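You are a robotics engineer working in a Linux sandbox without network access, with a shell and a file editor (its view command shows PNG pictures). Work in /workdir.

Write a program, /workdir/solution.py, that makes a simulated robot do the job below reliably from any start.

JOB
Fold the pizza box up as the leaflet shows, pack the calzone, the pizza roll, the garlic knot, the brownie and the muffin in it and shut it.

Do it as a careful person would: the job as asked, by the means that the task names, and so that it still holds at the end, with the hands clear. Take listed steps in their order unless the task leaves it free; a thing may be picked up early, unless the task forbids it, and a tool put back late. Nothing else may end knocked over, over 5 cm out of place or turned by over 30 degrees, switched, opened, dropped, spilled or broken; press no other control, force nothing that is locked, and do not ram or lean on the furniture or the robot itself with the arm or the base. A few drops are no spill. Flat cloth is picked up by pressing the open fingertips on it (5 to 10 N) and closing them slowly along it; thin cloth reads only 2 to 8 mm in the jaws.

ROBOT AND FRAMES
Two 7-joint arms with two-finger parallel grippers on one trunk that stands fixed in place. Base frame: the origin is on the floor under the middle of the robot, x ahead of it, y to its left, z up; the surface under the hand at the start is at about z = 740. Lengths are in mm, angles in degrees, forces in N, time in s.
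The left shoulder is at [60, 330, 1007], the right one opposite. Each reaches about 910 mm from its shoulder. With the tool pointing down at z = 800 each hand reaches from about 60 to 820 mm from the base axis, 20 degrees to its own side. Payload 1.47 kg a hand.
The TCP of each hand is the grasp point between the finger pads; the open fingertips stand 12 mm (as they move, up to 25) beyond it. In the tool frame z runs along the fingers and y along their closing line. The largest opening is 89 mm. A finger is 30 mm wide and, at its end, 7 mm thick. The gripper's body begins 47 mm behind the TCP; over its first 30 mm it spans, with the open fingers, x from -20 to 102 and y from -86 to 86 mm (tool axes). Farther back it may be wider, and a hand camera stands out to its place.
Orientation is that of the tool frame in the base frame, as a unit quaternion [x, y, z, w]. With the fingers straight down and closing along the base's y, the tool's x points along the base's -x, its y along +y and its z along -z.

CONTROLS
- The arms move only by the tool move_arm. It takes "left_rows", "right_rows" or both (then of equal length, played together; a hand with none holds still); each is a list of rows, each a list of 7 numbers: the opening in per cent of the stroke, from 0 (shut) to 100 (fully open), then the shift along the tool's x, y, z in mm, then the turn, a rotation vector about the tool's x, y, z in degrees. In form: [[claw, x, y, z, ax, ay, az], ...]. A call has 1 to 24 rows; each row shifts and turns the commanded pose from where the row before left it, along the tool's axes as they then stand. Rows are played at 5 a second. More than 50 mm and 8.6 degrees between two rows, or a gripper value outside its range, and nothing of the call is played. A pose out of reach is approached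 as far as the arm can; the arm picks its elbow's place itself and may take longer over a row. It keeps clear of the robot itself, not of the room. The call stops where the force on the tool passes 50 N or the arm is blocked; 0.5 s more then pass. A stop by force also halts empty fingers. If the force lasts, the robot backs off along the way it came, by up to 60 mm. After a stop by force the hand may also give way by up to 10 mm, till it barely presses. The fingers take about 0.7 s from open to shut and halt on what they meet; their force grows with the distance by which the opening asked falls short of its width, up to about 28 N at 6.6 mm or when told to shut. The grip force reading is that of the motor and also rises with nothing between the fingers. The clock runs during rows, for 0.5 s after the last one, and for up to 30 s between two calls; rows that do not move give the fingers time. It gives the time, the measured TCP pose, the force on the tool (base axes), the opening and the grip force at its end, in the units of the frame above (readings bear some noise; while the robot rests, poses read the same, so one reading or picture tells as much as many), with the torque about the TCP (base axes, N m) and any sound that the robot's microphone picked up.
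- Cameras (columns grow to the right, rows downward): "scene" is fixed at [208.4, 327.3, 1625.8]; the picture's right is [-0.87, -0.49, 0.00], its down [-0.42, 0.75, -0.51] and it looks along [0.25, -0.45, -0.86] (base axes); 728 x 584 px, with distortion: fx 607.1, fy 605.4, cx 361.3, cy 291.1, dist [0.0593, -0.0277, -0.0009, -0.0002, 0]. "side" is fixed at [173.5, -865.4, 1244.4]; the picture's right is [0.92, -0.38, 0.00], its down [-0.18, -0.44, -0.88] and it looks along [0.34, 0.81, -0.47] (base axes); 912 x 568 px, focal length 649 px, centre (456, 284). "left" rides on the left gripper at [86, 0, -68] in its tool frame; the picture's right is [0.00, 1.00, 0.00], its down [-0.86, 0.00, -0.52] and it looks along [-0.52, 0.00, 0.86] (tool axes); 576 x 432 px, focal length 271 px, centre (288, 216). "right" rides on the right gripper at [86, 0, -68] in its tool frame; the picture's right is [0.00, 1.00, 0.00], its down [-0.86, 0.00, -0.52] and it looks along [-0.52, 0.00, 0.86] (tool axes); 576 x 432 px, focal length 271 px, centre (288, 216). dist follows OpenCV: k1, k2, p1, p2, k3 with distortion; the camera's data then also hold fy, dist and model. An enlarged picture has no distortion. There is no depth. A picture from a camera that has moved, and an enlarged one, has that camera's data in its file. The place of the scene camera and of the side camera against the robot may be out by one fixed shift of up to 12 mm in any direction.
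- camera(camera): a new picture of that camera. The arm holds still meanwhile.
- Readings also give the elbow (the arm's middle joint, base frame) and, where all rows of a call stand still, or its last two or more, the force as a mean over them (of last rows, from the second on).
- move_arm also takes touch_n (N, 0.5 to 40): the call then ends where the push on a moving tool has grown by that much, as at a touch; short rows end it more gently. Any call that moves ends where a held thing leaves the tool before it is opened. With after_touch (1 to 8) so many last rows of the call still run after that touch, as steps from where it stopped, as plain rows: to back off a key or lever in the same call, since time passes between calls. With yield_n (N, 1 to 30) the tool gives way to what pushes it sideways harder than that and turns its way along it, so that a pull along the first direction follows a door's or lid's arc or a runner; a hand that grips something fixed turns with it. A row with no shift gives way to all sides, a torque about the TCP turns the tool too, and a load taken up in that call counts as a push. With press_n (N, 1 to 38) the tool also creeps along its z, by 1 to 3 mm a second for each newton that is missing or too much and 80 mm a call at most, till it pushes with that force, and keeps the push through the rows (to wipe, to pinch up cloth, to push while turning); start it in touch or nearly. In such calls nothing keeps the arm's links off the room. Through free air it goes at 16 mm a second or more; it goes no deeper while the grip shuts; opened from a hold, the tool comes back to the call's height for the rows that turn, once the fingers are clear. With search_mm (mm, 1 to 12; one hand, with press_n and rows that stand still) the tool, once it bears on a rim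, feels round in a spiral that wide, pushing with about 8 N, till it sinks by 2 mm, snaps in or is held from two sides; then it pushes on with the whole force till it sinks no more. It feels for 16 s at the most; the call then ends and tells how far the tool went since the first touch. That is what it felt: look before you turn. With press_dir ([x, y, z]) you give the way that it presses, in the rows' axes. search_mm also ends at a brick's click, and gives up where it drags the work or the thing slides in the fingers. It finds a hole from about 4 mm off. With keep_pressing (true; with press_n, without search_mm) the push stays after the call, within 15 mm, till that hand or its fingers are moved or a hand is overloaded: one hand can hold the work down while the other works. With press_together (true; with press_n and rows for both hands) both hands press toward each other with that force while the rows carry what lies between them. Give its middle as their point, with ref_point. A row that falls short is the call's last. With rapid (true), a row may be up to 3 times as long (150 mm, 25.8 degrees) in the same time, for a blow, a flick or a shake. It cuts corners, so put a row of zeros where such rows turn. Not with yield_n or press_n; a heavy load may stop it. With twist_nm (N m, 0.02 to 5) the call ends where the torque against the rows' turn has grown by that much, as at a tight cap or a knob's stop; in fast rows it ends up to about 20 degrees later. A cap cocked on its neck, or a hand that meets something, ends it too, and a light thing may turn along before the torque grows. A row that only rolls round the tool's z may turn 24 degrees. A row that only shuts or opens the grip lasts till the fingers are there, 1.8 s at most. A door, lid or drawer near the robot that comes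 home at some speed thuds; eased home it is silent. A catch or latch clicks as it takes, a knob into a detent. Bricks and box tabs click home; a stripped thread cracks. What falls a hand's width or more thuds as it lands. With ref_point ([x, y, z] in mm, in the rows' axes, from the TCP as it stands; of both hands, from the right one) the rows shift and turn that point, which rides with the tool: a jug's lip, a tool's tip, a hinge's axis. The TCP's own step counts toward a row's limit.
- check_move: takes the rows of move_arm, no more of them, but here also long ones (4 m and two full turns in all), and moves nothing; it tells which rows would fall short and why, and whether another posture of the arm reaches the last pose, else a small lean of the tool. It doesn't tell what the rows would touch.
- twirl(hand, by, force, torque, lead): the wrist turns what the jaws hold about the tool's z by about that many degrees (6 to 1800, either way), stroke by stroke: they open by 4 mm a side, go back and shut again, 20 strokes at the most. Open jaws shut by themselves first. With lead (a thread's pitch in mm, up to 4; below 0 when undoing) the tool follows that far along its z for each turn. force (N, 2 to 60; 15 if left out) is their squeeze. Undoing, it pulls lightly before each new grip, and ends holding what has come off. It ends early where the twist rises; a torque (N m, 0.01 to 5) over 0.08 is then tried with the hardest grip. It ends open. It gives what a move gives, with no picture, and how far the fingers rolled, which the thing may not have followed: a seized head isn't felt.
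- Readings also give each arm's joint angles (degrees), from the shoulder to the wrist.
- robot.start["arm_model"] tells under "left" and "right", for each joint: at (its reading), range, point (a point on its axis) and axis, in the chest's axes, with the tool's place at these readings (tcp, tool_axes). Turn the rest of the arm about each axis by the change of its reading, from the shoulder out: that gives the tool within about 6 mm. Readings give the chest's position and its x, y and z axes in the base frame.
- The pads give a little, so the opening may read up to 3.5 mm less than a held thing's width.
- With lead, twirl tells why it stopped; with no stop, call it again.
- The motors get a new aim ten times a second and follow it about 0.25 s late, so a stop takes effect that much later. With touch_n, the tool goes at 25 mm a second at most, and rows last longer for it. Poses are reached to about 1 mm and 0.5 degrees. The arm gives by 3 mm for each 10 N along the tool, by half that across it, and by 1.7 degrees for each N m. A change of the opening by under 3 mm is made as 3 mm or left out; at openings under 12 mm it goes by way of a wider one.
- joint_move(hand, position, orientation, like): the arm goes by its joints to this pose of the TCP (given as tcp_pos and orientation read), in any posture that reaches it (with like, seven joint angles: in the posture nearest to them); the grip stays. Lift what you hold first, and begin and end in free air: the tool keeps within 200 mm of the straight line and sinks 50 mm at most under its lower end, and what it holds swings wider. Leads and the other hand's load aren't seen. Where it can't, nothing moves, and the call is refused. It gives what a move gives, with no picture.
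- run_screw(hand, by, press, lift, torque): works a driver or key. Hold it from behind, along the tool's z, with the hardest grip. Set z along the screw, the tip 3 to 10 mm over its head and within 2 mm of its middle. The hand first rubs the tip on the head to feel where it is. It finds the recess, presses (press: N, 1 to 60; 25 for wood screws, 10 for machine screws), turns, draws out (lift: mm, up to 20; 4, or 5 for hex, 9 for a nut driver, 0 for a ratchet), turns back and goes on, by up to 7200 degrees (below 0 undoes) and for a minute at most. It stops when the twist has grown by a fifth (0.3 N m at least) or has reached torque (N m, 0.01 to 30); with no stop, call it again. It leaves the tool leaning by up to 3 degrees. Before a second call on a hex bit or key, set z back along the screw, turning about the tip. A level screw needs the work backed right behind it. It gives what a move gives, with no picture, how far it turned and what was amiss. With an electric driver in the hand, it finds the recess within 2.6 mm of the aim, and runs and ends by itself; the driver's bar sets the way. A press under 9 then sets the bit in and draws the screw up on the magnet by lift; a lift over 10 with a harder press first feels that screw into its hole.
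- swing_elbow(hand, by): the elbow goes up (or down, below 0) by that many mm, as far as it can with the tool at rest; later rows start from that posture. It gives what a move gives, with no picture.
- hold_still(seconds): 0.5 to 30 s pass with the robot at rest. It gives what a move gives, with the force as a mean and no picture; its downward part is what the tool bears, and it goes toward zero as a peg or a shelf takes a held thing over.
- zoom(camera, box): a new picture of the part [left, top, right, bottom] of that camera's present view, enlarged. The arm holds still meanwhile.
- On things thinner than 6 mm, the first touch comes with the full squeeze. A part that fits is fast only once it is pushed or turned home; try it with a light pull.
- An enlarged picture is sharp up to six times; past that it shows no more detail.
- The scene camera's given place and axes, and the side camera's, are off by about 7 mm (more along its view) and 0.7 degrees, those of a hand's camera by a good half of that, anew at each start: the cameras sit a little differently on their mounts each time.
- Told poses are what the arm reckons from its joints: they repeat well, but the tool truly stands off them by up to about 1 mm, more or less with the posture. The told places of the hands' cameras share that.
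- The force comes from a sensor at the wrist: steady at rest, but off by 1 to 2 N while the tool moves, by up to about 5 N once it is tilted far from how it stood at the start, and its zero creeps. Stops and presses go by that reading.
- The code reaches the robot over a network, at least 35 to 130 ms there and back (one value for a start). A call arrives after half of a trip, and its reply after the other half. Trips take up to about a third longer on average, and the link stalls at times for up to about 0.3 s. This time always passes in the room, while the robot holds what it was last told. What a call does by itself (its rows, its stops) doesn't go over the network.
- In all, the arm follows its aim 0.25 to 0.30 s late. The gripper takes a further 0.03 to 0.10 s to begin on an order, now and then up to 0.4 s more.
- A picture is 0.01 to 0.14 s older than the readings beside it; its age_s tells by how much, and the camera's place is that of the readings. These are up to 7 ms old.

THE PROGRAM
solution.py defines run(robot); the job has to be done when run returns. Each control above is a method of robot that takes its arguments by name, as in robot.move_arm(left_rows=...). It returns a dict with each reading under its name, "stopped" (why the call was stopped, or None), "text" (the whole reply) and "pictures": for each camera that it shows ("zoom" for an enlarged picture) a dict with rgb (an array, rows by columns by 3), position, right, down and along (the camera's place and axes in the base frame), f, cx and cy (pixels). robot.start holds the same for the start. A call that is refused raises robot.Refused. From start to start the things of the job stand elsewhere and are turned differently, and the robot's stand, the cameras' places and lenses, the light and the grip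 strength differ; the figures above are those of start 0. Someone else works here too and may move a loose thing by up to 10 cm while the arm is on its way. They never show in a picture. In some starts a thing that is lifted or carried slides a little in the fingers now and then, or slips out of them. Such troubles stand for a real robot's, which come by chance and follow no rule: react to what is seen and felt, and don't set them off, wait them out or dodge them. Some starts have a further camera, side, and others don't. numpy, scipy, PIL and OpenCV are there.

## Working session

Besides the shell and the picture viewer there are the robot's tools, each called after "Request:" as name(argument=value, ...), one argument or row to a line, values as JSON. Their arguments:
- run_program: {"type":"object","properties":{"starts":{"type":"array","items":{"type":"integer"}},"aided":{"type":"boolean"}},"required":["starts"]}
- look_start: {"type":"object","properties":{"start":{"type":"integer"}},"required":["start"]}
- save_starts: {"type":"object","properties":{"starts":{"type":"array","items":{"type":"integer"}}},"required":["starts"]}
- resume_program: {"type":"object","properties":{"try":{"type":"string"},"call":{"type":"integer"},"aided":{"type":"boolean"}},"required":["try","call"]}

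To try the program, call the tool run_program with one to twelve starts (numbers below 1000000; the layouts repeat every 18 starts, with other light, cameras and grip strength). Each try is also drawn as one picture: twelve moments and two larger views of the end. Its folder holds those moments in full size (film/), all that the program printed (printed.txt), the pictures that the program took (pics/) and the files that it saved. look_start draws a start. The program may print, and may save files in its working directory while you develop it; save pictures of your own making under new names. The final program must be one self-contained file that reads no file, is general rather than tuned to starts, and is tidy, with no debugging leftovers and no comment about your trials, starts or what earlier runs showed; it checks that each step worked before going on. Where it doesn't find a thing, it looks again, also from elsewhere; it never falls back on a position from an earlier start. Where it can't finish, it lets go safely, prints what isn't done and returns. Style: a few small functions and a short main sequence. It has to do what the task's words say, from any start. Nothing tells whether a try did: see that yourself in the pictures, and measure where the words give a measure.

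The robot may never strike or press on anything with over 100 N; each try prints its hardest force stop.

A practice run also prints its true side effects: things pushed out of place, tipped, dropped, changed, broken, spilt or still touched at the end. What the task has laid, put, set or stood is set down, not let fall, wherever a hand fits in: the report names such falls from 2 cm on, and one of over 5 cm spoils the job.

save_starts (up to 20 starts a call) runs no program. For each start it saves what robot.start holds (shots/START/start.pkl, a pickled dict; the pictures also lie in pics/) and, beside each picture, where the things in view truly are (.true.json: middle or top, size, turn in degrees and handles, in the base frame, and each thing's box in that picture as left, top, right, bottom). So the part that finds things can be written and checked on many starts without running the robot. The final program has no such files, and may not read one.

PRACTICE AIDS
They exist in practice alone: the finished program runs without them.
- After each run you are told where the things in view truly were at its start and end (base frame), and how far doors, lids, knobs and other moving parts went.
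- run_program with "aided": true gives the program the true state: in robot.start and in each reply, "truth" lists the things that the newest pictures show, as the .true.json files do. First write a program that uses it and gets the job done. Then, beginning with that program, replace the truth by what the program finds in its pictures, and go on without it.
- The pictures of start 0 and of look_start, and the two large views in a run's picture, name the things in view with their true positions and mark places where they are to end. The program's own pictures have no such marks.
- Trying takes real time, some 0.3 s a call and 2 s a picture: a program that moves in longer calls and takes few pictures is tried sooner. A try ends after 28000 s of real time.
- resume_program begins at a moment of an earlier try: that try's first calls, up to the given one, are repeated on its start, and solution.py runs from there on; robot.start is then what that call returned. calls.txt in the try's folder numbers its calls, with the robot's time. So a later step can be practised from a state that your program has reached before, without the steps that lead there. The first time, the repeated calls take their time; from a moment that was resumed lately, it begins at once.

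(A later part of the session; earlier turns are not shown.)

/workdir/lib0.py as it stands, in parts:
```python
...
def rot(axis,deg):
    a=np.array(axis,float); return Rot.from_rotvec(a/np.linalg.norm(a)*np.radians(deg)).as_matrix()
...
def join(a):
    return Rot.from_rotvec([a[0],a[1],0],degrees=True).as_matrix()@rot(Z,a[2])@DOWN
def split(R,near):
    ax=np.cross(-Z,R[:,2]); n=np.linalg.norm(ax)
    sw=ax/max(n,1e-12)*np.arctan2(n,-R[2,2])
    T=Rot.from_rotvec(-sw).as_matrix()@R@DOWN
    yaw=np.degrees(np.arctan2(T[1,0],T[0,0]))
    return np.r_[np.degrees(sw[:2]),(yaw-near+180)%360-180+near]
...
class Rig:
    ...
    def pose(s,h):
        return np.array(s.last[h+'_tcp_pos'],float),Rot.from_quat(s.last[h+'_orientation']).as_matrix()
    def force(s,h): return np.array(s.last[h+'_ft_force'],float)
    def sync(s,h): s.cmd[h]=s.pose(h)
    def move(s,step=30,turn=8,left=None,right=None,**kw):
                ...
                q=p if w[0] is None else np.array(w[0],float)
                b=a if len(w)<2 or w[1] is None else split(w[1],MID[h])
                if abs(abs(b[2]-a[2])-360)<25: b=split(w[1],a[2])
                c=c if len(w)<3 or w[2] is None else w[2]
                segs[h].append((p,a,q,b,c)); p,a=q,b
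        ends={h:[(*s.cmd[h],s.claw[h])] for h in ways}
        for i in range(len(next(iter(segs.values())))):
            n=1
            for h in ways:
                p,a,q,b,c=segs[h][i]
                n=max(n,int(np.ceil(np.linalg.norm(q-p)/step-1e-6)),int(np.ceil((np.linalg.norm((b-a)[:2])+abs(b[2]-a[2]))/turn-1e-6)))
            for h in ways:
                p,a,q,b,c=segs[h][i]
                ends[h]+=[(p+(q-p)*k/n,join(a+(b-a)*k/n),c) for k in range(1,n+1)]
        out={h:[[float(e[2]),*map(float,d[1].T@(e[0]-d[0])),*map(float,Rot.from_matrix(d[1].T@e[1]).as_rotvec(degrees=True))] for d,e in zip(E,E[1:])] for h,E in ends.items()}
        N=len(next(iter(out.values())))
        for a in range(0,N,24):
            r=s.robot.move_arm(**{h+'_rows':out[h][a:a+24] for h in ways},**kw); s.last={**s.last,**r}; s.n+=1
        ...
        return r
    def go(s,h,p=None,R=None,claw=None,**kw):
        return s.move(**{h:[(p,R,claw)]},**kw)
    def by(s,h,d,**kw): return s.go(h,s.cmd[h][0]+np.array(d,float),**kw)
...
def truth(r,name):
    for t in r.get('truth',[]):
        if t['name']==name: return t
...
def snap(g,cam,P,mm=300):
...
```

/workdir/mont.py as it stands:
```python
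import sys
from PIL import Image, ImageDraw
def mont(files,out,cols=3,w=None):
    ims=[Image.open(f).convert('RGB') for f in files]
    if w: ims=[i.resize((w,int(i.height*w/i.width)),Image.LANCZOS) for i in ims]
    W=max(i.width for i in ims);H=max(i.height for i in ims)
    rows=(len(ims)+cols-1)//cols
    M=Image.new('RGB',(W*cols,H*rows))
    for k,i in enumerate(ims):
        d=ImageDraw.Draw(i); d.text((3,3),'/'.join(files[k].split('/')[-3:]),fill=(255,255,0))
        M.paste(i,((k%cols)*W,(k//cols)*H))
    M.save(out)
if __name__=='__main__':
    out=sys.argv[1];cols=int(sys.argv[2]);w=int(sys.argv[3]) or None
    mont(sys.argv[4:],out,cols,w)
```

Request:
run_program(
  starts=[0],
  aided=true,
)

```text
start 0: the program ran to its end; ended at 41 s after 26 calls; force stops 0; side effects: pizza box is still touched; picture: runs/005_start0/film.png
truly, at the start (base frame, mm): pizza box middle [493.0, -127.0, 741.0], turned 166.0 degrees; calzone middle [305.0, 168.0, 764.0], turned -72.0 degrees; pizza box inside top [493.0, -129.0, 743.0], turned 166.0 degrees; pizza roll middle [401.0, 203.0, 763.0], turned -72.0 degrees; garlic knot middle [498.0, 234.0, 763.0], turned -72.0 degrees; brownie middle [375.0, 119.0, 763.0], turned -72.0 degrees; muffin middle [472.0, 150.0, 766.0], turned -72.0 degrees; bread board middle [413.0, 169.0, 746.0], turned -72.0 degrees; pizza box right side middle [386.0, -100.0, 741.0], turned to 0.0 degrees (shut 90.0, open 0.0); pizza box back wall middle [465.0, -239.0, 741.0], turned to -0.0 degrees (shut 90.0, open 0.0); pizza box right back ear middle [358.0, -212.0, 741.0], turned to 0.0 degrees (shut 90.0, open 0.0); pizza box front wall middle [521.0, -15.0, 741.0], turned to -0.0 degrees (shut 90.0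, open 0.0); pizza box right front ear middle [415.0, 14.0, 741.0], turned to -0.0 degrees (shut 90.0, open 0.0); pizza box left side middle [601.0, -154.0, 741.0], turned to 0.0 degrees (shut 90.0, open 0.0); pizza box wall top middle [527.0, 10.0, 741.0], turned to 0.0 degrees (shut 90.0, open 0.0); pizza box left back ear middle [572.0, -265.0, 741.0], turned to 0.0 degrees (shut 90.0, open 0.0)
truly, at the end (base frame, mm): pizza box middle [465.0, -136.0, 742.0], turned 169.0 degrees; calzone middle [305.0, 168.0, 764.0], turned -72.0 degrees; pizza box inside top [465.0, -137.0, 743.0], turned 169.0 degrees; pizza roll middle [401.0, 203.0, 763.0], turned -72.0 degrees; garlic knot middle [498.0, 234.0, 763.0], turned -72.0 degrees; brownie middle [375.0, 119.0, 763.0], turned -72.0 degrees; muffin middle [472.0, 150.0, 766.0], turned -72.0 degrees; pizza box right side middle [357.0, -114.0, 742.0], turned to -0.0 degrees (shut 90.0, open 0.0); pizza box front wall middle [488.0, -22.0, 742.0], turned to 0.0 degrees (shut 90.0, open 0.0); pizza box wall top middle [492.0, 2.0, 742.0], turned to -0.0 degrees (shut 90.0, open 0.0); pizza box left front ear middle [596.0, -41.0, 742.0], turned to 0.1 degrees (shut 90.0, open 0.0); pizza box left side middle [574.0, -157.0, 742.0], turned to 0.0 degrees (shut 90.0, open 0.0); pizza box inner wall middle [497.0, 26.0, 742.0], turned to -0.0 degrees (shut 90.0, open 0.0); pizza box right back ear middle [335.0, -227.0, 742.0], turned to 0.1 degrees (shut 90.0, open 0.0); pizza box right front ear middle [380.0, 1.0, 742.0], turned to 0.0 degrees (shut 90.0, open 0.0); pizza box back wall middle [443.0, -249.0, 742.0], turned to -0.0 degrees (shut 90.0, open 0.0)
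truly, parts that move: pizza box right side turns from 90 (shut) to 0 (open) degrees: 0 at the start, 0 to 0.1 on the way, -0 at the end; pizza box back wall turns from 90 (shut) to 0 (open) degrees: -0 at the start, -0 to -0 on the way, -0 at the end; pizza box right back ear turns from 90 (shut) to 0 (open) degrees: 0 at the start, 0 to 0.1 on the way, 0.1 at the end; pizza box front wall turns from 90 (shut) to 0 (open) degrees: -0 at the start, -0 to -0 on the way, 0 at the end; pizza box right front ear turns from 90 (shut) to 0 (open) degrees: -0 at the start, -0 to -0 on the way, 0 at the end; pizza box left side turns from 90 (shut) to 0 (open) degrees: 0 at the start, 0 to 0 on the way, 0 at the end; pizza box wall top turns from 90 (shut) to 0 (open) degrees: 0 at the start, 0 to 0 on the way, -0 at the end; pizza box left back ear turns from 90 (shut) to 0 (open) degrees: 0 at the start, 0 to 0.1 on the way, 0.1 at the end
touch t=10.1 | r p=[ 481.5 -175.9  755. ] e=[0. 0. 0.] F=[ 0.  -0.1  0.6] w=88.7 g=0.1
press t=11.0 | r p=[ 481.5 -175.9  754.8] e=[0.  0.  1.8] F=[ 0.2 -0.2  4. ] w=88.7 g=0.0
drag t=13.3 | r p=[ 429.9 -199.2  754.5] e=[-0.1  0.8  1.5] F=[1.7 0.7 5.4] w=89.8 g=0.8
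    ([464.0, -135.0, 741.0], 169.0, 0) {}
hold t=22.4 | l p=[504.7 -79.  766.1] e=[ 0.7 -0.9  6. ] F=[-2.6  2.6  9.8] w=0.0 g=22.4 | r p=[ 317.4 -126.3  800.5] e=[-0.4  0.7  0.5] F=[ 0.1 -0.2  0.1] w=0.0 g=22.5
table t=25.3 | r p=[ 316.8 -126.7  764.3] e=[0. 0. 0.] F=[-0.5 -0.7  1.4] w=0.0 g=23.1
edge t=29.2 | l p=[504.8 -78.9 767.2] e=[ 0.8 -0.8  7.1] F=[ 0.1 -0.4  1. ] w=0.0 g=22.4 | r p=[ 327.  -127.8  766.5] e=[0. 0. 0.] F=[-0.6 -0.8  2.9] w=0.0 g=22.9
[-135.9  -19.1   26.5]
    ([465.0, -136.0, 741.0], 169.0, 0) {}
pre t=30.2 | r p=[ 327.  -127.8  766.1] e=[-1.   0.2 -0.4] F=[-2.2 -1.   5.6] w=0.0 g=22.0
3 t=31.3 | r p=[ 327.6 -128.   766.9] e=[-0.4  0.  -1.7] F=[-0.3 -0.6  1.5] w=0.0 g=23.0
6 t=32.4 | r p=[ 327.4 -128.4  769.1] e=[-0.8 -0.4 -1.7] F=[-0.2 -0.4  0.1] w=0.0 g=22.7
10 t=33.5 | r p=[ 327.4 -128.2  771.6] e=[-1.2 -0.1 -2. ] F=[-0.1 -0.3  0.2] w=0.0 g=22.8
    ([465.0, -136.0, 742.0], 169.0, 0) {}
15 t=34.7 | r p=[ 328.7 -128.5  775. ] e=[-0.7 -0.2 -2.1] F=[-0.2 -0.2  0.1] w=0.0 g=22.9
20 t=35.8 | r p=[ 330.2 -129.   778.3] e=[-0.2 -0.5 -2.2] F=[-0.2 -0.2  0.1] w=0.0 g=22.8
30 t=37.3 | r p=[ 333.2 -130.   785. ] e=[-0.2 -1.  -2. ] F=[-0.1 -0.1  0.1] w=0.0 g=23.0
    ([465.0, -136.0, 742.0], 169.0, 0) {}
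45 t=39.4 | r p=[ 339.5 -130.6  793.2] e=[-0.3 -0.3 -2.3] F=[ 0.  -0.1  0.1] w=0.0 g=22.6
60 t=41.3 | r p=[ 347.6 -132.   800.2] e=[-0.5 -0.1 -1.8] F=[-0.1 -0.2  0.3] w=0.0 g=22.6
    ([465.0, -136.0, 742.0], 169.0, 0) {}
```

```bash
cd /workdir; cat > zm.sh <<'EOF'
#!/bin/bash
# montage of zooms of last run: zm.sh cols width [first last] [run]
d=${5:-$(ls -d runs/*|tail -1)}
fs=($(ls $d/pics/*zoom.png)); n=${#fs[@]}; a=${3:-0}; b=${4:-$n}
python3 mont.py v/a.png $1 $2 ${fs[@]:$a:$((b-a))}
EOF
chmod +x zm.sh; ./zm.sh 3 500
```

```text
(no output)
```

View /workdir/v/a.png

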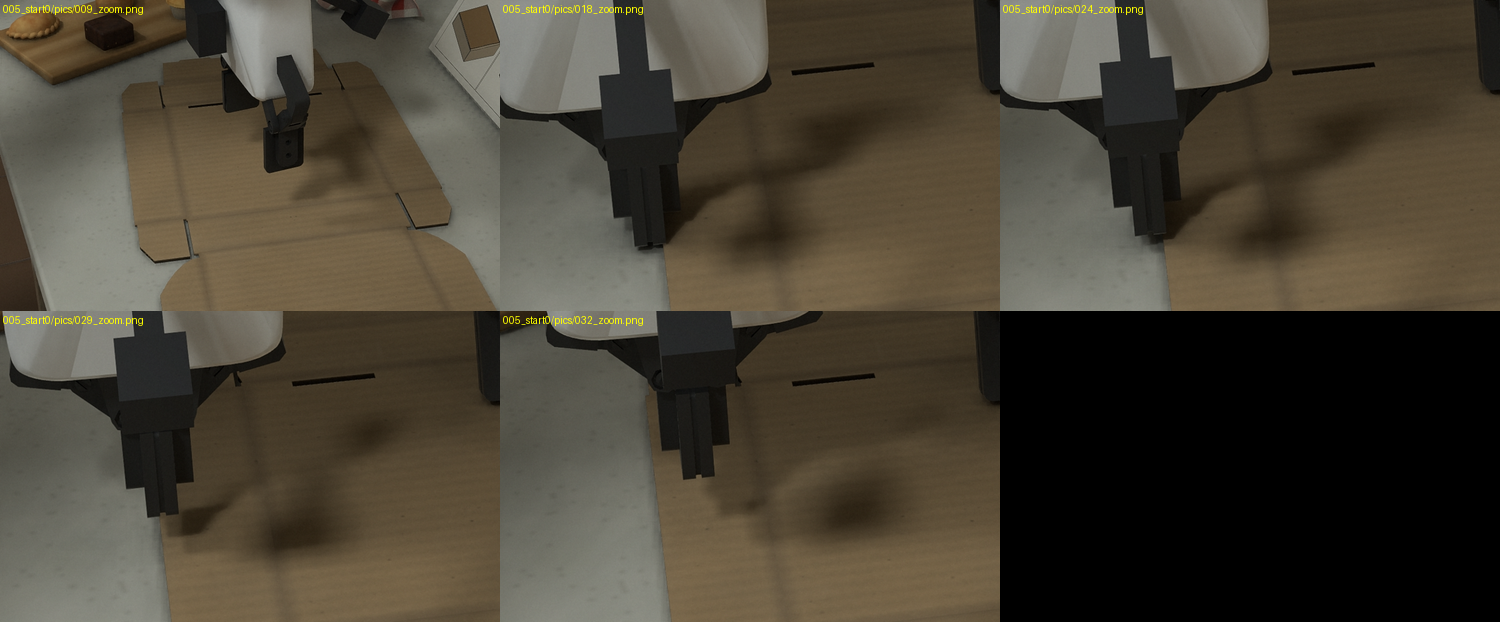

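```bash
cd /workdir; cat > e4.py <<'EOF'
def run(robot):
    g=Rig(robot)
    b=truth(robot.start,'pizza box'); yaw=b['yaw']-180; C=np.array([*b['centre'][:2],740]);B=rot(Z,yaw)
    W=lambda *p:C+B@p
    def sh(tag,h='right'):
        print(tag,B.T@(g.pose(h)[0]-C),'e',B.T@(g.pose(h)[0]-g.cmd[h][0]),'F',B.T@g.force(h),g.last[h+'_gripper_width'],'L',B.T@g.force('left'))
    Rl=B@join([-20,0,180]); Rr=B@join([0,0,-270])
    g.move(left=[(W(30,55,100)-Rl[:,2]*24.4,Rl,0)],right=[(W(-145,-20,100),Rr,0)])
    g.go('left',W(30,55,20)-Rl[:,2]*24.4)
    g.go('left',W(30,55,0)-Rl[:,2]*24.4,touch_n=3,step=4); g.by('left',[0,0,-7]); sh('hold')
    g.go('right',W(-145,-20,40)); sh('plain')
    g.move(left=[(None,)]*5,press_n=25,keep_pressing=True,press_dir=list(Rl.T@-Z)); sh('keep')
    def probe(name,R,claw,u0,v0,tip,n=9):
        g.go('right',W(u0,v0,tip+15),R,claw)
        g.go('right',W(u0,v0,tip-5),touch_n=2,step=4); g.by('right',[0,0,-1]); sh(name)
        for k in range(n):
            g.by('right',B@[1.5,0,0]); sh('  ')
        for k in range(3):
            g.by('right',B@[0,0,2]); sh(' ^')
        snap(g,'side',W(-120,-20,10),120)
        g.by('right',B@[-10,0,0]);g.by('right',B@[0,0,25])
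    probe('outer',Rr,0,-143,-20,24.4,8)
    probe('narrow',B@join([0,0,-180]),0,-151,-20,24.4,8)
    probe('inner',B@join([0,-5,-270]),50,-130-5+22.4-2,-20,26,8)
EOF
cat lib0.py e4.py > solution.py
```

```text
(no output)
```

Request:
run_program(
  starts=[0],
  aided=true,
)

```text
start 0: the program ran to its end; ended at 68 s after 58 calls; force stops 0; side effects: pizza box is still touched; picture: runs/006_start0/film.png
truly, at the start (base frame, mm): pizza box middle [493.0, -127.0, 741.0], turned 166.0 degrees; calzone middle [305.0, 168.0, 764.0], turned -72.0 degrees; pizza box inside top [493.0, -129.0, 743.0], turned 166.0 degrees; pizza roll middle [401.0, 203.0, 763.0], turned -72.0 degrees; garlic knot middle [498.0, 234.0, 763.0], turned -72.0 degrees; brownie middle [375.0, 119.0, 763.0], turned -72.0 degrees; muffin middle [472.0, 150.0, 766.0], turned -72.0 degrees; bread board middle [413.0, 169.0, 746.0], turned -72.0 degrees; pizza box right side middle [386.0, -100.0, 741.0], turned to 0.0 degrees (shut 90.0, open 0.0); pizza box back wall middle [465.0, -239.0, 741.0], turned to -0.0 degrees (shut 90.0, open 0.0); pizza box right back ear middle [358.0, -212.0, 741.0], turned to 0.0 degrees (shut 90.0, open 0.0); pizza box front wall middle [521.0, -15.0, 741.0], turned to -0.0 degrees (shut 90.0, open 0.0); pizza box right front ear middle [415.0, 14.0, 741.0], turned to -0.0 degrees (shut 90.0, open 0.0); pizza box left side middle [601.0, -154.0, 741.0], turned to 0.0 degrees (shut 90.0, open 0.0); pizza box wall top middle [527.0, 10.0, 741.0], turned to 0.0 degrees (shut 90.0, open 0.0); pizza box left back ear middle [572.0, -265.0, 741.0], turned to 0.0 degrees (shut 90.0, open 0.0)
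truly, at the end (base frame, mm): pizza box middle [499.0, -131.0, 741.0], turned 167.0 degrees; calzone middle [305.0, 168.0, 764.0], turned -72.0 degrees; pizza box inside top [499.0, -133.0, 743.0], turned 167.0 degrees; pizza roll middle [401.0, 203.0, 763.0], turned -72.0 degrees; garlic knot middle [498.0, 234.0, 763.0], turned -72.0 degrees; brownie middle [375.0, 119.0, 763.0], turned -72.0 degrees; muffin middle [472.0, 150.0, 766.0], turned -72.0 degrees; pizza box right side middle [391.0, -105.0, 742.0], turned to 1.0 degrees (shut 90.0, open 0.0); pizza box front wall middle [526.0, -18.0, 742.0], turned to 0.0 degrees (shut 90.0, open 0.0); pizza box wall top middle [532.0, 6.0, 742.0], turned to -0.0 degrees (shut 90.0, open 0.0); pizza box left front ear middle [634.0, -42.0, 742.0], turned to 0.0 degrees (shut 90.0, open 0.0); pizza box left side middle [607.0, -157.0, 741.0], turned to 0.0 degrees (shut 90.0, open 0.0); pizza box inner wall middle [537.0, 29.0, 742.0], turned to -0.0 degrees (shut 90.0, open 0.0); pizza box right back ear middle [365.0, -217.0, 742.0], turned to 0.0 degrees (shut 90.0, open 0.0); pizza box right front ear middle [419.0, 9.0, 742.0], turned to 0.0 degrees (shut 90.0, open 0.0); pizza box back wall middle [472.0, -244.0, 741.0], turned to 0.0 degrees (shut 90.0, open 0.0)
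truly, parts that move: pizza box right side turns from 90 (shut) to 0 (open) degrees: 0 at the start, 0 to 3.9 on the way, 1 at the end; pizza box back wall turns from 90 (shut) to 0 (open) degrees: -0 at the start, -0 to -0 on the way, 0 at the end; pizza box right back ear turns from 90 (shut) to 0 (open) degrees: 0 at the start, 0 to 0 on the way, 0 at the end; pizza box front wall turns from 90 (shut) to 0 (open) degrees: -0 at the start, -0 to -0 on the way, 0 at the end; pizza box right front ear turns from 90 (shut) to 0 (open) degrees: -0 at the start, -0 to -0 on the way, 0 at the end; pizza box left side turns from 90 (shut) to 0 (open) degrees: 0 at the start, 0 to 0 on the way, 0 at the end; pizza box wall top turns from 90 (shut) to 0 (open) degrees: 0 at the start, 0 to 0 on the way, -0 at the end; pizza box left back ear turns from 90 (shut) to 0 (open) degrees: 0 at the start, 0 to 0 on the way, 0 at the end
8] F [-3.3  0.4 -0.5] 0.0 L [-4.8  1.7 22.8]
 ^ [-133.7  -21.1   25.4] e [-1.5 -0.8 -1.9] F [-3.   0.1 -0.7] 0.0 L [-5.5  2.  24. ]
 ^ [-131.6  -20.3   29. ] e [ 0.6 -0.1 -0.3] F [-0.3 -0.3  0.3] 0.0 L [-5.2  1.9 23.8]
    ([497.0, -130.0, 741.0], 166.0, 0) {'right side': 1.0}
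narrow [-149.7  -19.1   24.3] e [0.2 0.4 0.9] F [ 0.2 -1.3  2.3] 0.0 L [-4.8  1.8 24. ]
   [-149.5  -19.    24.3] e [-1.1  0.4  0.9] F [-1.7 -0.6  3.4] 0.0 L [-4.6  1.6 23.7]
   [-147.7  -19.1   24. ] e [-0.7  0.4  0.6] F [-1.7 -0.3  3.1] 0.0 L [-4.5  1.7 23.7]
   [-146.1  -19.2   24.1] e [-0.6  0.2  0.7] F [-1.7 -0.4  3.1] 0.0 L [-4.7  1.7 23.8]
   [-144.1  -19.5   24.2] e [-0.1 -0.1  0.8] F [-1.9 -0.3  3.6] 0.0 L [-4.5  1.7 23.9]
   [-142.9  -19.5   24.2] e [-0.5 -0.   0.8] F [-1.7 -0.   3.2] 0.0 L [-4.5  1.7 23.7]
   [-142.1  -19.5   24.4] e [-1.2 -0.   1. ] F [-4.4  0.1  4.2] 0.0 L [-4.2  1.4 23.5]
   [-142.   -19.5   24.4] e [-2.5 -0.1  1. ] F [-5.9  0.4  4.8] 0.0 L [-4.   1.5 23.4]
   [-141.8  -19.6   24.4] e [-3.8 -0.1  1. ] F [-8.4  0.4  5.6] 0.0 L [-4.5  1.2 24.7]
 ^ [-140.9  -20.5   24.2] e [-3.  -1.  -1.2] F [-5.4  0.5  0.9] 0.0 L [-3.4  1.6 24.6]
 ^ [-140.5  -20.9   25.5] e [-2.6 -1.5 -1.9] F [-4.7 -0.3 -0.1] 0.0 L [-2.6  1.2 23.8]
 ^ [-140.3  -21.2   26.7] e [-2.4 -1.7 -2.7] F [-4.   0.3 -1.7] 0.0 L [-2.9  1.1 24.2]
    ([499.0, -131.0, 741.0], 166.0, 0) {'right side': 3.9}
inner [-114.4  -20.    25.6] e [-0.   0.1  1. ] F [ 0.8 -0.5  2.2] 44.9 L [-2.6  1.2 24. ]
   [-114.1  -19.9   25.5] e [-1.2  0.2  0.9] F [-1.4 -0.5  3.3] 45.2 L [-2.3  1.1 24. ]
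   [-112.3  -19.9   25.3] e [-1.   0.2  0.7] F [-2.  -0.1  3.3] 45.2 L [-2.3  1.1 23.9]
   [-111.   -19.7   25.3] e [-1.2  0.3  0.7] F [-2.3 -0.2  3.7] 45.6 L [-2.2  1.1 23.9]
   [-109.8  -19.6   25.4] e [-1.5  0.4  0.8] F [-2.4 -0.2  3.8] 45.6 L [-2.3  1.  23.9]
   [-107.6  -20.2   25.3] e [-0.8 -0.2  0.7] F [-1.9 -0.1  3.6] 45.2 L [-2.3  1.1 23.8]
   [-106.1  -20.2   25.4] e [-0.7 -0.1  0.8] F [-2.4  0.   3.6] 45.2 L [-2.2  1.1 23.8]
   [-104.5  -20.2   25.4] e [-0.7 -0.1  0.8] F [-2.5  0.2  3.6] 45.6 L [-2.2  1.2 23.8]
   [-104.1  -20.1   25.3] e [-1.8 -0.   0.7] F [-4.8  0.1  4. ] 45.9 L [-2.2  0.9 23.7]
 ^ [-104.1  -20.2   25.4] e [-1.8 -0.1 -1.2] F [-4.5  1.4  0.2] 45.6 L [-2.1  0.9 23.8]
 ^ [-104.1  -20.4   26.9] e [-1.7 -0.3 -1.7] F [-3.7  1.6 -1.2] 45.6 L [-1.8  0.8 23.6]
 ^ [-101.7  -20.1   30.6] e [ 0.7 -0.   0. ] F [-0.1 -0.1  0.3] 44.9 L [-1.7  0.7 23.4]
    ([499.0, -131.0, 741.0], 167.0, 0) {'right side': 1.0}
```

```bash
cd /workdir; d=$(ls -d runs/*|tail -1); head -12 $d/printed.txt; ./zm.sh 3 500
```

```text
hold [-145.3  -20.3   99.7] e [-0.3 -0.3 -0.3] F [-0.1 -0.   0.1] 0.0 L [-3.8  1.6  9.9]
plain [-145.   -20.6   39.6] e [-0.  -0.6 -0.4] F [-0.1  0.1  0.5] 0.0 L [-3.8  1.6 10.1]
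keep [-145.5  -20.6   39.9] e [-0.5 -0.6 -0.1] F [-0.1  0.1  0.1] 0.0 L [-10.2   4.3  26.5]
outer [-143.7  -20.5   24.2] e [ 0.5 -0.2  0.9] F [-0.2  0.8  1.8] 0.0 L [-9.4  3.8 26. ]
   [-143.6  -20.6   24.2] e [-0.9 -0.4  0.9] F [-1.8  0.2  3.2] 0.0 L [-9.2  3.7 25.9]
   [-142.1  -20.8   24.4] e [-0.9 -0.5  1.1] F [-1.9 -0.3  3.5] 0.0 L [-9.1  3.7 25.7]
   [-139.6  -20.4   24. ] e [ 0.1 -0.1  0.7] F [-2.2 -0.3  3.7] 0.0 L [-9.   3.7 26. ]
   [-138.1  -20.6   24.3] e [ 0.1 -0.3  1. ] F [-1.9  0.1  3.2] 0.0 L [-8.9  3.7 25.7]
   [-137.5  -20.3   24. ] e [-0.8  0.   0.7] F [-2.2 -0.8  3.6] 0.0 L [-8.6  3.7 25.7]
   [-135.2  -20.3   24.3] e [-0. -0.  1.] F [-2.5  0.2  3. ] 0.0 L [-8.5  3.4 25.6]
   [-134.7  -20.4   24.3] e [-1.  -0.1  1. ] F [-4.6 -0.4  3.9] 0.0 L [-7.7  3.1 25.1]
   [-134.4  -20.4   24.2] e [-2.2 -0.1  0.9] F [-5.  -0.4  4. ] 0.0 L [-7.3  3.  24.9]
```

View /workdir/v/a.png

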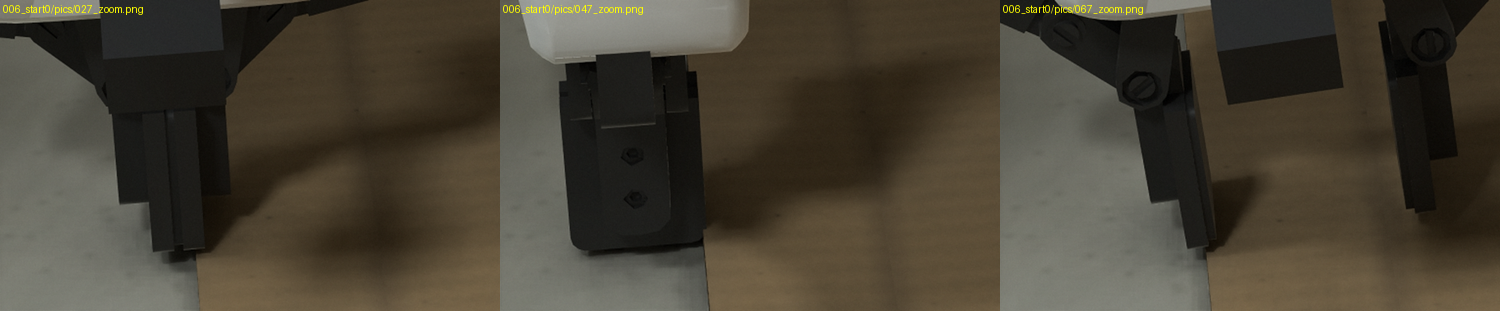

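```bash
cd /workdir
cat >> lib0.py <<'EOF'
SH={'left':np.array([60,330,0.]),'right':np.array([60,-330,0.])}
def tipof(claw): return np.interp(claw,[0,12,25,50,75,100],[24.4,25.1,25,23.5,19.5,12.2])
def hold(g,h,P,R,claw,N=25,side=(0,0,0)):
    P=np.array(P,float); t=R[:,2]*tipof(claw)
    g.go(h,P-t+[0,0,15],R,claw)
    g.go(h,P-t-[0,0,8],touch_n=3,step=4)
    rad=(P-SH[h])*[1,1,0]; rad/=np.linalg.norm(rad)
    d=N/2.0
    g.by(h,-Z*d-rad*d*0.45+np.array(side),step=4)
    print('hold',g.force(h),g.pose(h)[0]-g.cmd[h][0])
    g.move(**{h:[(None,)]*3},press_n=N,keep_pressing=True,press_dir=list(R.T@-Z))
    print('hold',g.force(h))
EOF
cat > e5.py <<'EOF'
def run(robot):
    g=Rig(robot)
    b=truth(robot.start,'pizza box'); yaw=b['yaw']-180; C=np.array([*b['centre'][:2],740]);B=rot(Z,yaw)
    W=lambda *p:C+B@p
    def sh(tag,h='right'):
        print(tag,B.T@(g.pose(h)[0]-C),'e',B.T@(g.pose(h)[0]-g.cmd[h][0]),'F',B.T@g.force(h),'L',B.T@g.force('left'))
    Rl=B@join([0,15,180]); Rr=B@join([0,0,-270])
    g.move(left=[(W(70,0,130),Rl,100)],right=[(W(-145,0,100),Rr,0)])
    hold(g,'left',W(50,0,3),Rl,100)
    g.go('right',W(-141,0,40)); g.go('right',W(-141,0,23.2),step=5); sh('down')
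    g.go('right',W(-128,0,24),step=3); sh('push')
    for a in (4,8,12,16,22,30):
        t=np.radians(a)
        g.go('right',W(-128+41*(1-np.cos(t)),0,25+41*np.sin(t)),step=2); sh(str(a))
        if a in (12,30): snap(g,'side',W(-100,0,20),200)
    for u in (-112,-104,-98):
        g.go('right',W(u,0,50),step=3); sh(str(u))
    snap(g,'side',W(-100,0,20),200)
    for u in (-92,-84,-76,-68):
        g.go('right',W(u,0,52),step=3); sh(str(u)); snap(g,'side',W(-100,0,20),200)
        g.go('right',W(-125,0,52),step=10); snap(g,'side',W(-100,0,20),200)
    robot.hold_still(seconds=10); snap(g,'side',W(-100,0,20),200)
EOF
cat lib0.py e5.py > solution.py
```

```text
(no output)
```

Request:
run_program(
  starts=[0],
  aided=true,
)

```text
start 0: the program ran to its end; ended at 63 s after 39 calls; force stops 0; side effects: pizza box is still touched; picture: runs/007_start0/film.png
truly, at the start (base frame, mm): pizza box middle [493.0, -127.0, 741.0], turned 166.0 degrees; calzone middle [305.0, 168.0, 764.0], turned -72.0 degrees; pizza box inside top [493.0, -129.0, 743.0], turned 166.0 degrees; pizza roll middle [401.0, 203.0, 763.0], turned -72.0 degrees; garlic knot middle [498.0, 234.0, 763.0], turned -72.0 degrees; brownie middle [375.0, 119.0, 763.0], turned -72.0 degrees; muffin middle [472.0, 150.0, 766.0], turned -72.0 degrees; bread board middle [413.0, 169.0, 746.0], turned -72.0 degrees; pizza box right side middle [386.0, -100.0, 741.0], turned to 0.0 degrees (shut 90.0, open 0.0); pizza box back wall middle [465.0, -239.0, 741.0], turned to -0.0 degrees (shut 90.0, open 0.0); pizza box right back ear middle [358.0, -212.0, 741.0], turned to 0.0 degrees (shut 90.0, open 0.0); pizza box front wall middle [521.0, -15.0, 741.0], turned to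 -0.0 degrees (shut 90.0, open 0.0); pizza box right front ear middle [415.0, 14.0, 741.0], turned to -0.0 degrees (shut 90.0, open 0.0); pizza box left side middle [601.0, -154.0, 741.0], turned to 0.0 degrees (shut 90.0, open 0.0); pizza box wall top middle [527.0, 10.0, 741.0], turned to 0.0 degrees (shut 90.0, open 0.0); pizza box left back ear middle [572.0, -265.0, 741.0], turned to 0.0 degrees (shut 90.0, open 0.0)
truly, at the end (base frame, mm): pizza box middle [495.0, -130.0, 741.0], turned 166.0 degrees; calzone middle [305.0, 168.0, 764.0], turned -72.0 degrees; pizza box inside top [494.0, -131.0, 743.0], turned 166.0 degrees; pizza roll middle [401.0, 203.0, 763.0], turned -72.0 degrees; garlic knot middle [498.0, 234.0, 763.0], turned -72.0 degrees; brownie middle [375.0, 119.0, 763.0], turned -72.0 degrees; muffin middle [472.0, 150.0, 766.0], turned -72.0 degrees; pizza box right side middle [387.0, -103.0, 742.0], turned to 0.0 degrees (shut 90.0, open 0.0); pizza box left side middle [602.0, -157.0, 741.0], turned to 0.1 degrees (shut 90.0, open 0.0); pizza box front wall middle [523.0, -17.0, 741.0], turned to 0.0 degrees (shut 90.0, open 0.0); pizza box left front ear middle [631.0, -43.0, 742.0], turned to 0.0 degrees (shut 90.0, open 0.0); pizza box wall top middle [529.0, 7.0, 742.0], turned to -0.0 degrees (shut 90.0, open 0.0); pizza box right front ear middle [416.0, 12.0, 742.0], turned to 0.0 degrees (shut 90.0, open 0.0); pizza box right back ear middle [359.0, -214.0, 742.0], turned to 0.0 degrees (shut 90.0, open 0.0); pizza box inner wall middle [535.0, 30.0, 742.0], turned to -0.0 degrees (shut 90.0, open 0.0); pizza box back wall middle [466.0, -242.0, 741.0], turned to 0.0 degrees (shut 90.0, open 0.0)
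truly, parts that move: pizza box right side turns from 90 (shut) to 0 (open) degrees: 0 at the start, 0 to 0 on the way, 0 at the end; pizza box back wall turns from 90 (shut) to 0 (open) degrees: -0 at the start, -0 to -0 on the way, 0 at the end; pizza box right back ear turns from 90 (shut) to 0 (open) degrees: 0 at the start, 0 to 0 on the way, 0 at the end; pizza box front wall turns from 90 (shut) to 0 (open) degrees: -0 at the start, -0 to -0 on the way, 0 at the end; pizza box right front ear turns from 90 (shut) to 0 (open) degrees: -0 at the start, -0 to -0 on the way, 0 at the end; pizza box left side turns from 90 (shut) to 0 (open) degrees: 0 at the start, 0 to 0.1 on the way, 0.1 at the end; pizza box wall top turns from 90 (shut) to 0 (open) degrees: 0 at the start, 0 to 0 on the way, -0 at the end; pizza box left back ear turns from 90 (shut) to 0 (open) degrees: 0 at the start, 0 to 0 on the way, 0 at the end
hold [2.6 1.6 9.7] [5.8 1.  8.1]
hold [-4.4  8.1 24.6]
down [-136.5   -1.1   33.9] e [ 4.5 -1.1 10.7] F [-0.2 -0.1  0.2] L [-5.8  6.6 24.4]
push [-124.2    2.5   34.8] e [ 3.8  2.5 10.8] F [-0.2 -0.4  0.1] L [-5.4  6.4 24.2]
4 [-123.8    2.2   38.5] e [ 4.1  2.2 10.6] F [-0.1 -0.1  0.2] L [-5.1  6.4 24.2]
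8 [-123.9    2.4   41.6] e [ 3.7  2.4 10.9] F [-0.1 -0.2  0.1] L [-5.2  6.2 24.1]
12 [-123.8    3.3   43.9] e [ 3.3  3.3 10.4] F [-0.1 -0.4  0. ] L [-4.8  6.2 24. ]
    ([494.0, -128.0, 741.0], 166.0, 0) {}
16 [-123.     3.1   47.3] e [ 3.4  3.1 11. ] F [-0.1 -0.1  0. ] L [-4.7  6.  23.9]
22 [-121.     3.4   51.2] e [ 4.   3.4 10.8] F [-0.1 -0.2  0.2] L [-4.6  5.9 23.8]
30 [-119.1    3.6   56.1] e [ 3.4  3.6 10.6] F [-0.1 -0.3  0. ] L [-4.5  6.  23.6]
    ([494.0, -129.0, 741.0], 166.0, 0) {}
-112 [-109.1    6.9   60.6] e [ 2.9  6.9 10.6] F [-0.3 -0.2  0.2] L [-4.3  5.7 23.7]
-104 [-101.1    9.5   60.1] e [ 2.9  9.5 10.1] F [-0.1 -0.1  0.3] L [-4.2  5.8 23.6]
-98 [-95.8  10.9  60.9] e [ 2.2 10.9 10.9] F [-0.2 -0.1  0.1] L [-4.   5.7 23.4]
    ([494.0, -129.0, 741.0], 166.0, 0) {}
-92 [-90.2  12.4  62.5] e [ 1.8 12.4 10.5] F [-0.1 -0.2  0.2] L [-3.7  5.5 23.4]
    ([494.0, -129.0, 741.0], 166.0, 0) {}
    ([494.0, -129.0, 741.0], 166.0, 0) {}
-84 [-82.5  14.7  62.7] e [ 1.5 14.7 10.7] F [-0.1 -0.2  0.2] L [-3.3  5.3 23.2]
    ([494.0, -129.0, 741.0], 166.0, 0) {}
    ([494.0, -129.0, 741.0], 166.0, 0) {}
-76 [-74.1  16.6  62.5] e [ 1.9 16.6 10.5] F [-0.2 -0.  -0.1] L [-3.9  5.1 24.9]
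    ([494.0, -129.0, 741.0], 166.0, 0) {}
    ([494.0, -129.0, 741.0], 166.0, 0) {}
-68 [-74.9  16.5  63. ] e [-6.9 16.5 11. ] F [ 0.  -0.2  0.1] L [-3.2  4.9 24.5]
    ([495.0, -129.0, 741.0], 166.0, 0) {}
    ([495.0, -129.0, 741.0], 166.0, 0) {}
    ([495.0, -130.0, 741.0], 166.0, 0) {}
```

```bash
cd /workdir; ./zm.sh 4 400
```

```text
(no output)
```

View /workdir/v/a.png

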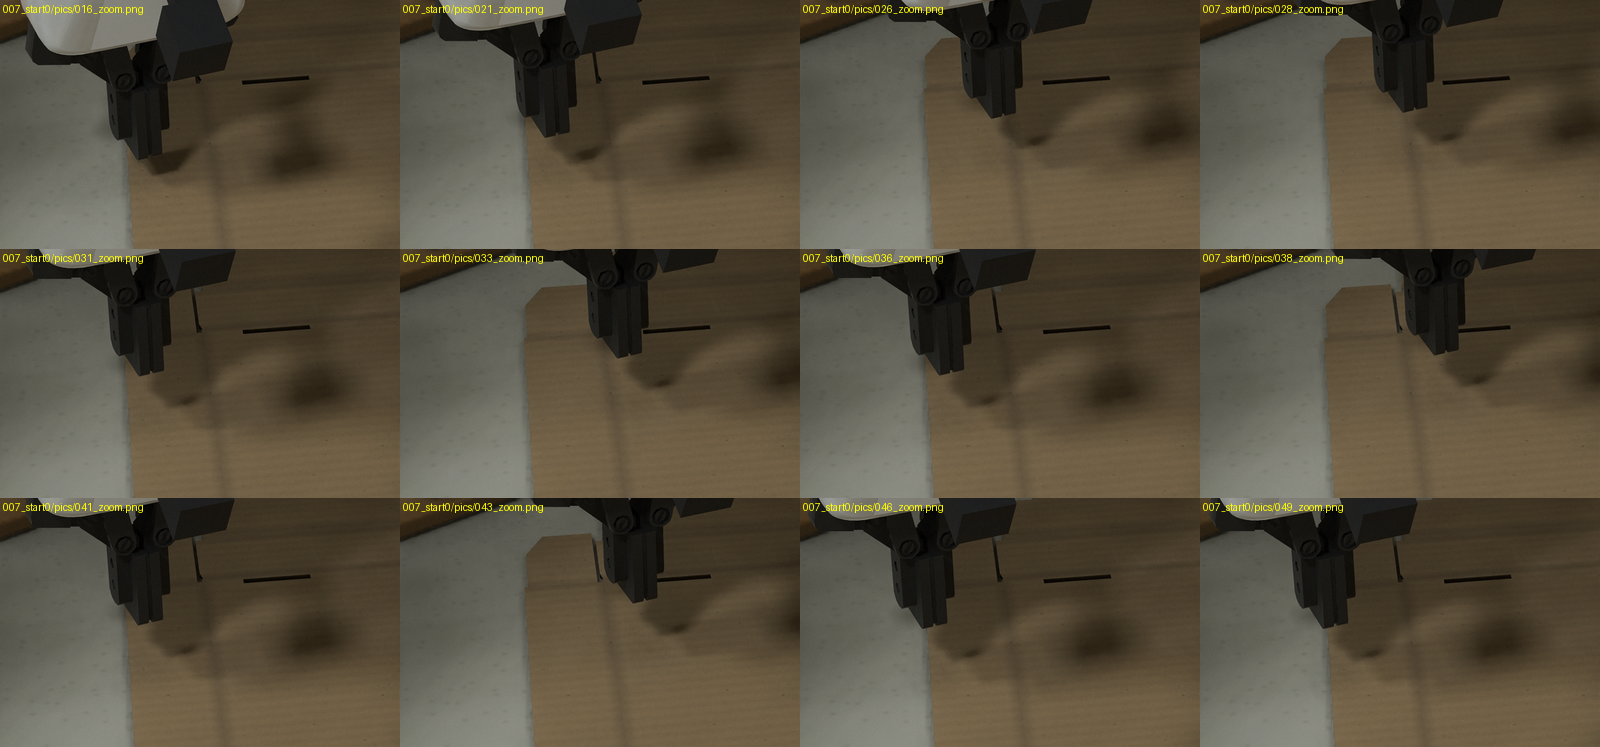

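```bash
cd /workdir; python3 - <<'EOF'
s=open('lib0.py').read()
s=s.replace("""            for h in ways:
                e=ends[h][min(a+24,N)]""","""            txt=r['text'].split('clock:')[0].strip()
            if txt not in s.seen and 'force on the tool changed' not in txt: print('TXT',txt); s.seen.add(txt)
            for h in ways:
                e=ends[h][min(a+24,N)]""").replace("s.n=0","s.n=0; s.seen=set()")
s=s.replace("""    def go(s,h""","""    def free(s,**ways):
        for k in range(3):
            s.move(**ways); bad={}
            for h in ('left','right'):
                if h not in ways: continue
                p,R=s.pose(h); q,Q=s.cmd[h]
                e=np.linalg.norm(p-q); a=np.degrees(Rot.from_matrix(R.T@Q).magnitude())
                if e>2 or a>1.2:
                    print('SHORT',h,p-q,round(a,1),s.last[h+'_joint angles']); bad[h]=[(q,Q)]; s.sync(h)
            if not bad: return True
            ways=bad
    def go(s,h""")
open('lib0.py','w').write(s)
s=open('e5.py').read()
s=s.replace("g.move(left=[(W(70,0,130)","g.free(left=[(W(70,0,130)")
open('e5.py','w').write(s)
EOF
cat lib0.py e5.py > solution.py
```

```text
(no output)
```

Request:
run_program(
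  starts=[0],
  aided=true,
)

```text
start 0: the program ran to its end; ended at 65 s after 41 calls; force stops 0; side effects: pizza box is still touched; picture: runs/008_start0/film.png
truly, at the start (base frame, mm): pizza box middle [493.0, -127.0, 741.0], turned 166.0 degrees; calzone middle [305.0, 168.0, 764.0], turned -72.0 degrees; pizza box inside top [493.0, -129.0, 743.0], turned 166.0 degrees; pizza roll middle [401.0, 203.0, 763.0], turned -72.0 degrees; garlic knot middle [498.0, 234.0, 763.0], turned -72.0 degrees; brownie middle [375.0, 119.0, 763.0], turned -72.0 degrees; muffin middle [472.0, 150.0, 766.0], turned -72.0 degrees; bread board middle [413.0, 169.0, 746.0], turned -72.0 degrees; pizza box right side middle [386.0, -100.0, 741.0], turned to 0.0 degrees (shut 90.0, open 0.0); pizza box back wall middle [465.0, -239.0, 741.0], turned to -0.0 degrees (shut 90.0, open 0.0); pizza box right back ear middle [358.0, -212.0, 741.0], turned to 0.0 degrees (shut 90.0, open 0.0); pizza box front wall middle [521.0, -15.0, 741.0], turned to -0.0 degrees (shut 90.0, open 0.0); pizza box right front ear middle [415.0, 14.0, 741.0], turned to -0.0 degrees (shut 90.0, open 0.0); pizza box left side middle [601.0, -154.0, 741.0], turned to 0.0 degrees (shut 90.0, open 0.0); pizza box wall top middle [527.0, 10.0, 741.0], turned to 0.0 degrees (shut 90.0, open 0.0); pizza box left back ear middle [572.0, -265.0, 741.0], turned to 0.0 degrees (shut 90.0, open 0.0)
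truly, at the end (base frame, mm): pizza box middle [498.0, -131.0, 741.0], turned 166.0 degrees; calzone middle [305.0, 168.0, 764.0], turned -72.0 degrees; pizza box inside top [497.0, -133.0, 743.0], turned 166.0 degrees; pizza roll middle [401.0, 203.0, 763.0], turned -72.0 degrees; garlic knot middle [498.0, 234.0, 763.0], turned -72.0 degrees; brownie middle [375.0, 119.0, 763.0], turned -72.0 degrees; muffin middle [472.0, 150.0, 766.0], turned -72.0 degrees; pizza box right side middle [390.0, -104.0, 741.0], turned to 0.0 degrees (shut 90.0, open 0.0); pizza box left side middle [605.0, -159.0, 741.0], turned to 0.1 degrees (shut 90.0, open 0.0); pizza box front wall middle [526.0, -19.0, 742.0], turned to 0.0 degrees (shut 90.0, open 0.0); pizza box left front ear middle [634.0, -45.0, 742.0], turned to 0.0 degrees (shut 90.0, open 0.0); pizza box right front ear middle [420.0, 10.0, 742.0], turned to 0.0 degrees (shut 90.0, open 0.0); pizza box right back ear middle [362.0, -216.0, 742.0], turned to 0.1 degrees (shut 90.0, open 0.0); pizza box wall top middle [532.0, 5.0, 742.0], turned to -0.0 degrees (shut 90.0, open 0.0); pizza box back wall middle [469.0, -244.0, 741.0], turned to 0.1 degrees (shut 90.0, open 0.0); pizza box left back ear middle [576.0, -270.0, 742.0], turned to 0.0 degrees (shut 90.0, open 0.0)
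truly, parts that move: pizza box right side turns from 90 (shut) to 0 (open) degrees: 0 at the start, 0 to 0 on the way, 0 at the end; pizza box back wall turns from 90 (shut) to 0 (open) degrees: -0 at the start, -0 to 0.1 on the way, 0.1 at the end; pizza box right back ear turns from 90 (shut) to 0 (open) degrees: 0 at the start, 0 to 0.1 on the way, 0.1 at the end; pizza box front wall turns from 90 (shut) to 0 (open) degrees: -0 at the start, -0 to -0 on the way, 0 at the end; pizza box right front ear turns from 90 (shut) to 0 (open) degrees: -0 at the start, -0 to -0 on the way, 0 at the end; pizza box left side turns from 90 (shut) to 0 (open) degrees: 0 at the start, 0 to 0.1 on the way, 0.1 at the end; pizza box wall top turns from 90 (shut) to 0 (open) degrees: 0 at the start, 0 to 0 on the way, -0 at the end; pizza box left back ear turns from 90 (shut) to 0 (open) degrees: 0 at the start, 0 to 0 on the way, 0 at the end
TXT 
SHORT left [-12.2  34.4  11.1] 13.9 [41.1, 68.7, -7.7, 22.3, 12.8, 101.8, 10.9]
SHORT right [ 4.7 -3.2 10.3] 15.8 [51.5, -6.6, -13.3, 145.2, -2.1, 41.4, 128.2]
SHORT left [-11.9  34.5  10.9] 13.3 [41.0, 68.7, -7.7, 22.4, 13.1, 101.7, 11.4]
SHORT right [ 2.8 -1.8  5.2] 8.0 [51.0, -6.0, -12.4, 145.6, -1.7, 40.3, 136.0]
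SHORT left [-12.2  33.9  10.6] 12.9 [40.7, 70.5, -7.2, 19.0, 12.8, 103.1, 12.2]
SHORT right [ 1.6 -0.8  1.9] 3.8 [50.8, -5.6, -11.8, 145.9, -2.3, 39.7, 141.0]
hold [ 0.1 -0.3  0.2] [ 0.3 10.9 36.8]
hold [-1.1  1.7  7.1]
down [-141.8   -0.    24.4] e [-0.8 -0.   1.2] F [-0.1  0.2  0.7] L [-8.7  5.  24.7]
push [-129.1    1.5   27.2] e [-1.1  1.5  3.2] F [-2.5 -0.3  4.2] L [-7.8  4.5 24.1]
4 [-128.6    0.6   28.4] e [-0.7  0.6  0.5] F [-0.2 -0.1  0.1] L [-7.7  4.6 24.2]
8 [-128.6    0.1   31.2] e [-1.   0.1  0.5] F [ 0.  -0.2  0.1] L [-7.4  4.3 24. ]
12 [-127.8    0.3   34.7] e [-0.7  0.3  1.2] F [-0.2 -0.1  0. ] L [-7.2  4.3 23.8]
    ([496.0, -130.0, 741.0], 166.0, 0) {}
16 [-127.     0.6   37.4] e [-0.6  0.6  1.1] F [-0.1 -0.2  0.3] L [-7.   4.1 23.5]
22 [-125.5    0.9   41.1] e [-0.5  0.9  0.7] F [-0.1 -0.2  0.1] L [-6.9  4.  23.8]
30 [-123.1    0.4   46.6] e [-0.6  0.4  1.1] F [-0.  -0.4  0.2] L [-6.4  3.8 23.5]
    ([497.0, -130.0, 741.0], 166.0, 0) {}
-112 [-112.9    0.4   50.6] e [-0.9  0.4  0.6] F [-0.  -0.3  0.2] L [-6.5  3.8 23.4]
-104 [-104.7    0.4   51.4] e [-0.7  0.4  1.4] F [-0.1 -0.3  0.4] L [-6.2  3.6 23.4]
-98 [-98.8  -0.3  50.8] e [-0.8 -0.3  0.8] F [-0.3 -0.5  0.2] L [-5.8  3.5 23.2]
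    ([497.0, -131.0, 741.0], 166.0, 0) {}
-92 [-92.5   0.6  53.5] e [-0.5  0.6  1.5] F [-0.1 -0.2  0.2] L [-7.1  4.7 24.7]
    ([497.0, -131.0, 741.0], 166.0, 0) {}
    ([497.0, -131.0, 741.0], 166.0, 0) {}
-84 [-85.2   0.2  53.3] e [-1.2  0.2  1.3] F [-0.2 -0.   0.2] L [-6.4  4.5 24.6]
    ([497.0, -131.0, 741.0], 166.0, 0) {}
    ([497.0, -131.0, 741.0], 166.0, 0) {}
-76 [-76.2  -0.   53.1] e [-0.2 -0.   1.1] F [-0.3 -0.1  0.3] L [-5.6  4.1 24.2]
    ([497.0, -131.0, 741.0], 166.0, 0) {}
    ([497.0, -131.0, 741.0], 166.0, 0) {}
-68 [-68.   -0.5  53.8] e [-0.  -0.5  1.8] F [-0.  -0.2  0.1] L [-4.8  3.6 23.7]
    ([497.0, -131.0, 741.0], 166.0, 0) {}
    ([497.0, -131.0, 741.0], 166.0, 0) {}
    ([498.0, -131.0, 741.0], 166.0, 0) {}
```

```bash
cd /workdir; d=$(ls -d runs/*|tail -1); grep -E 'TXT|SHORT' $d/printed.txt; ./zm.sh 4 400
```

```text
TXT 
SHORT left [-12.2  34.4  11.1] 13.9 [41.1, 68.7, -7.7, 22.3, 12.8, 101.8, 10.9]
SHORT right [ 4.7 -3.2 10.3] 15.8 [51.5, -6.6, -13.3, 145.2, -2.1, 41.4, 128.2]
SHORT left [-11.9  34.5  10.9] 13.3 [41.0, 68.7, -7.7, 22.4, 13.1, 101.7, 11.4]
SHORT right [ 2.8 -1.8  5.2] 8.0 [51.0, -6.0, -12.4, 145.6, -1.7, 40.3, 136.0]
SHORT left [-12.2  33.9  10.6] 12.9 [40.7, 70.5, -7.2, 19.0, 12.8, 103.1, 12.2]
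SHORT right [ 1.6 -0.8  1.9] 3.8 [50.8, -5.6, -11.8, 145.9, -2.3, 39.7, 141.0]
```

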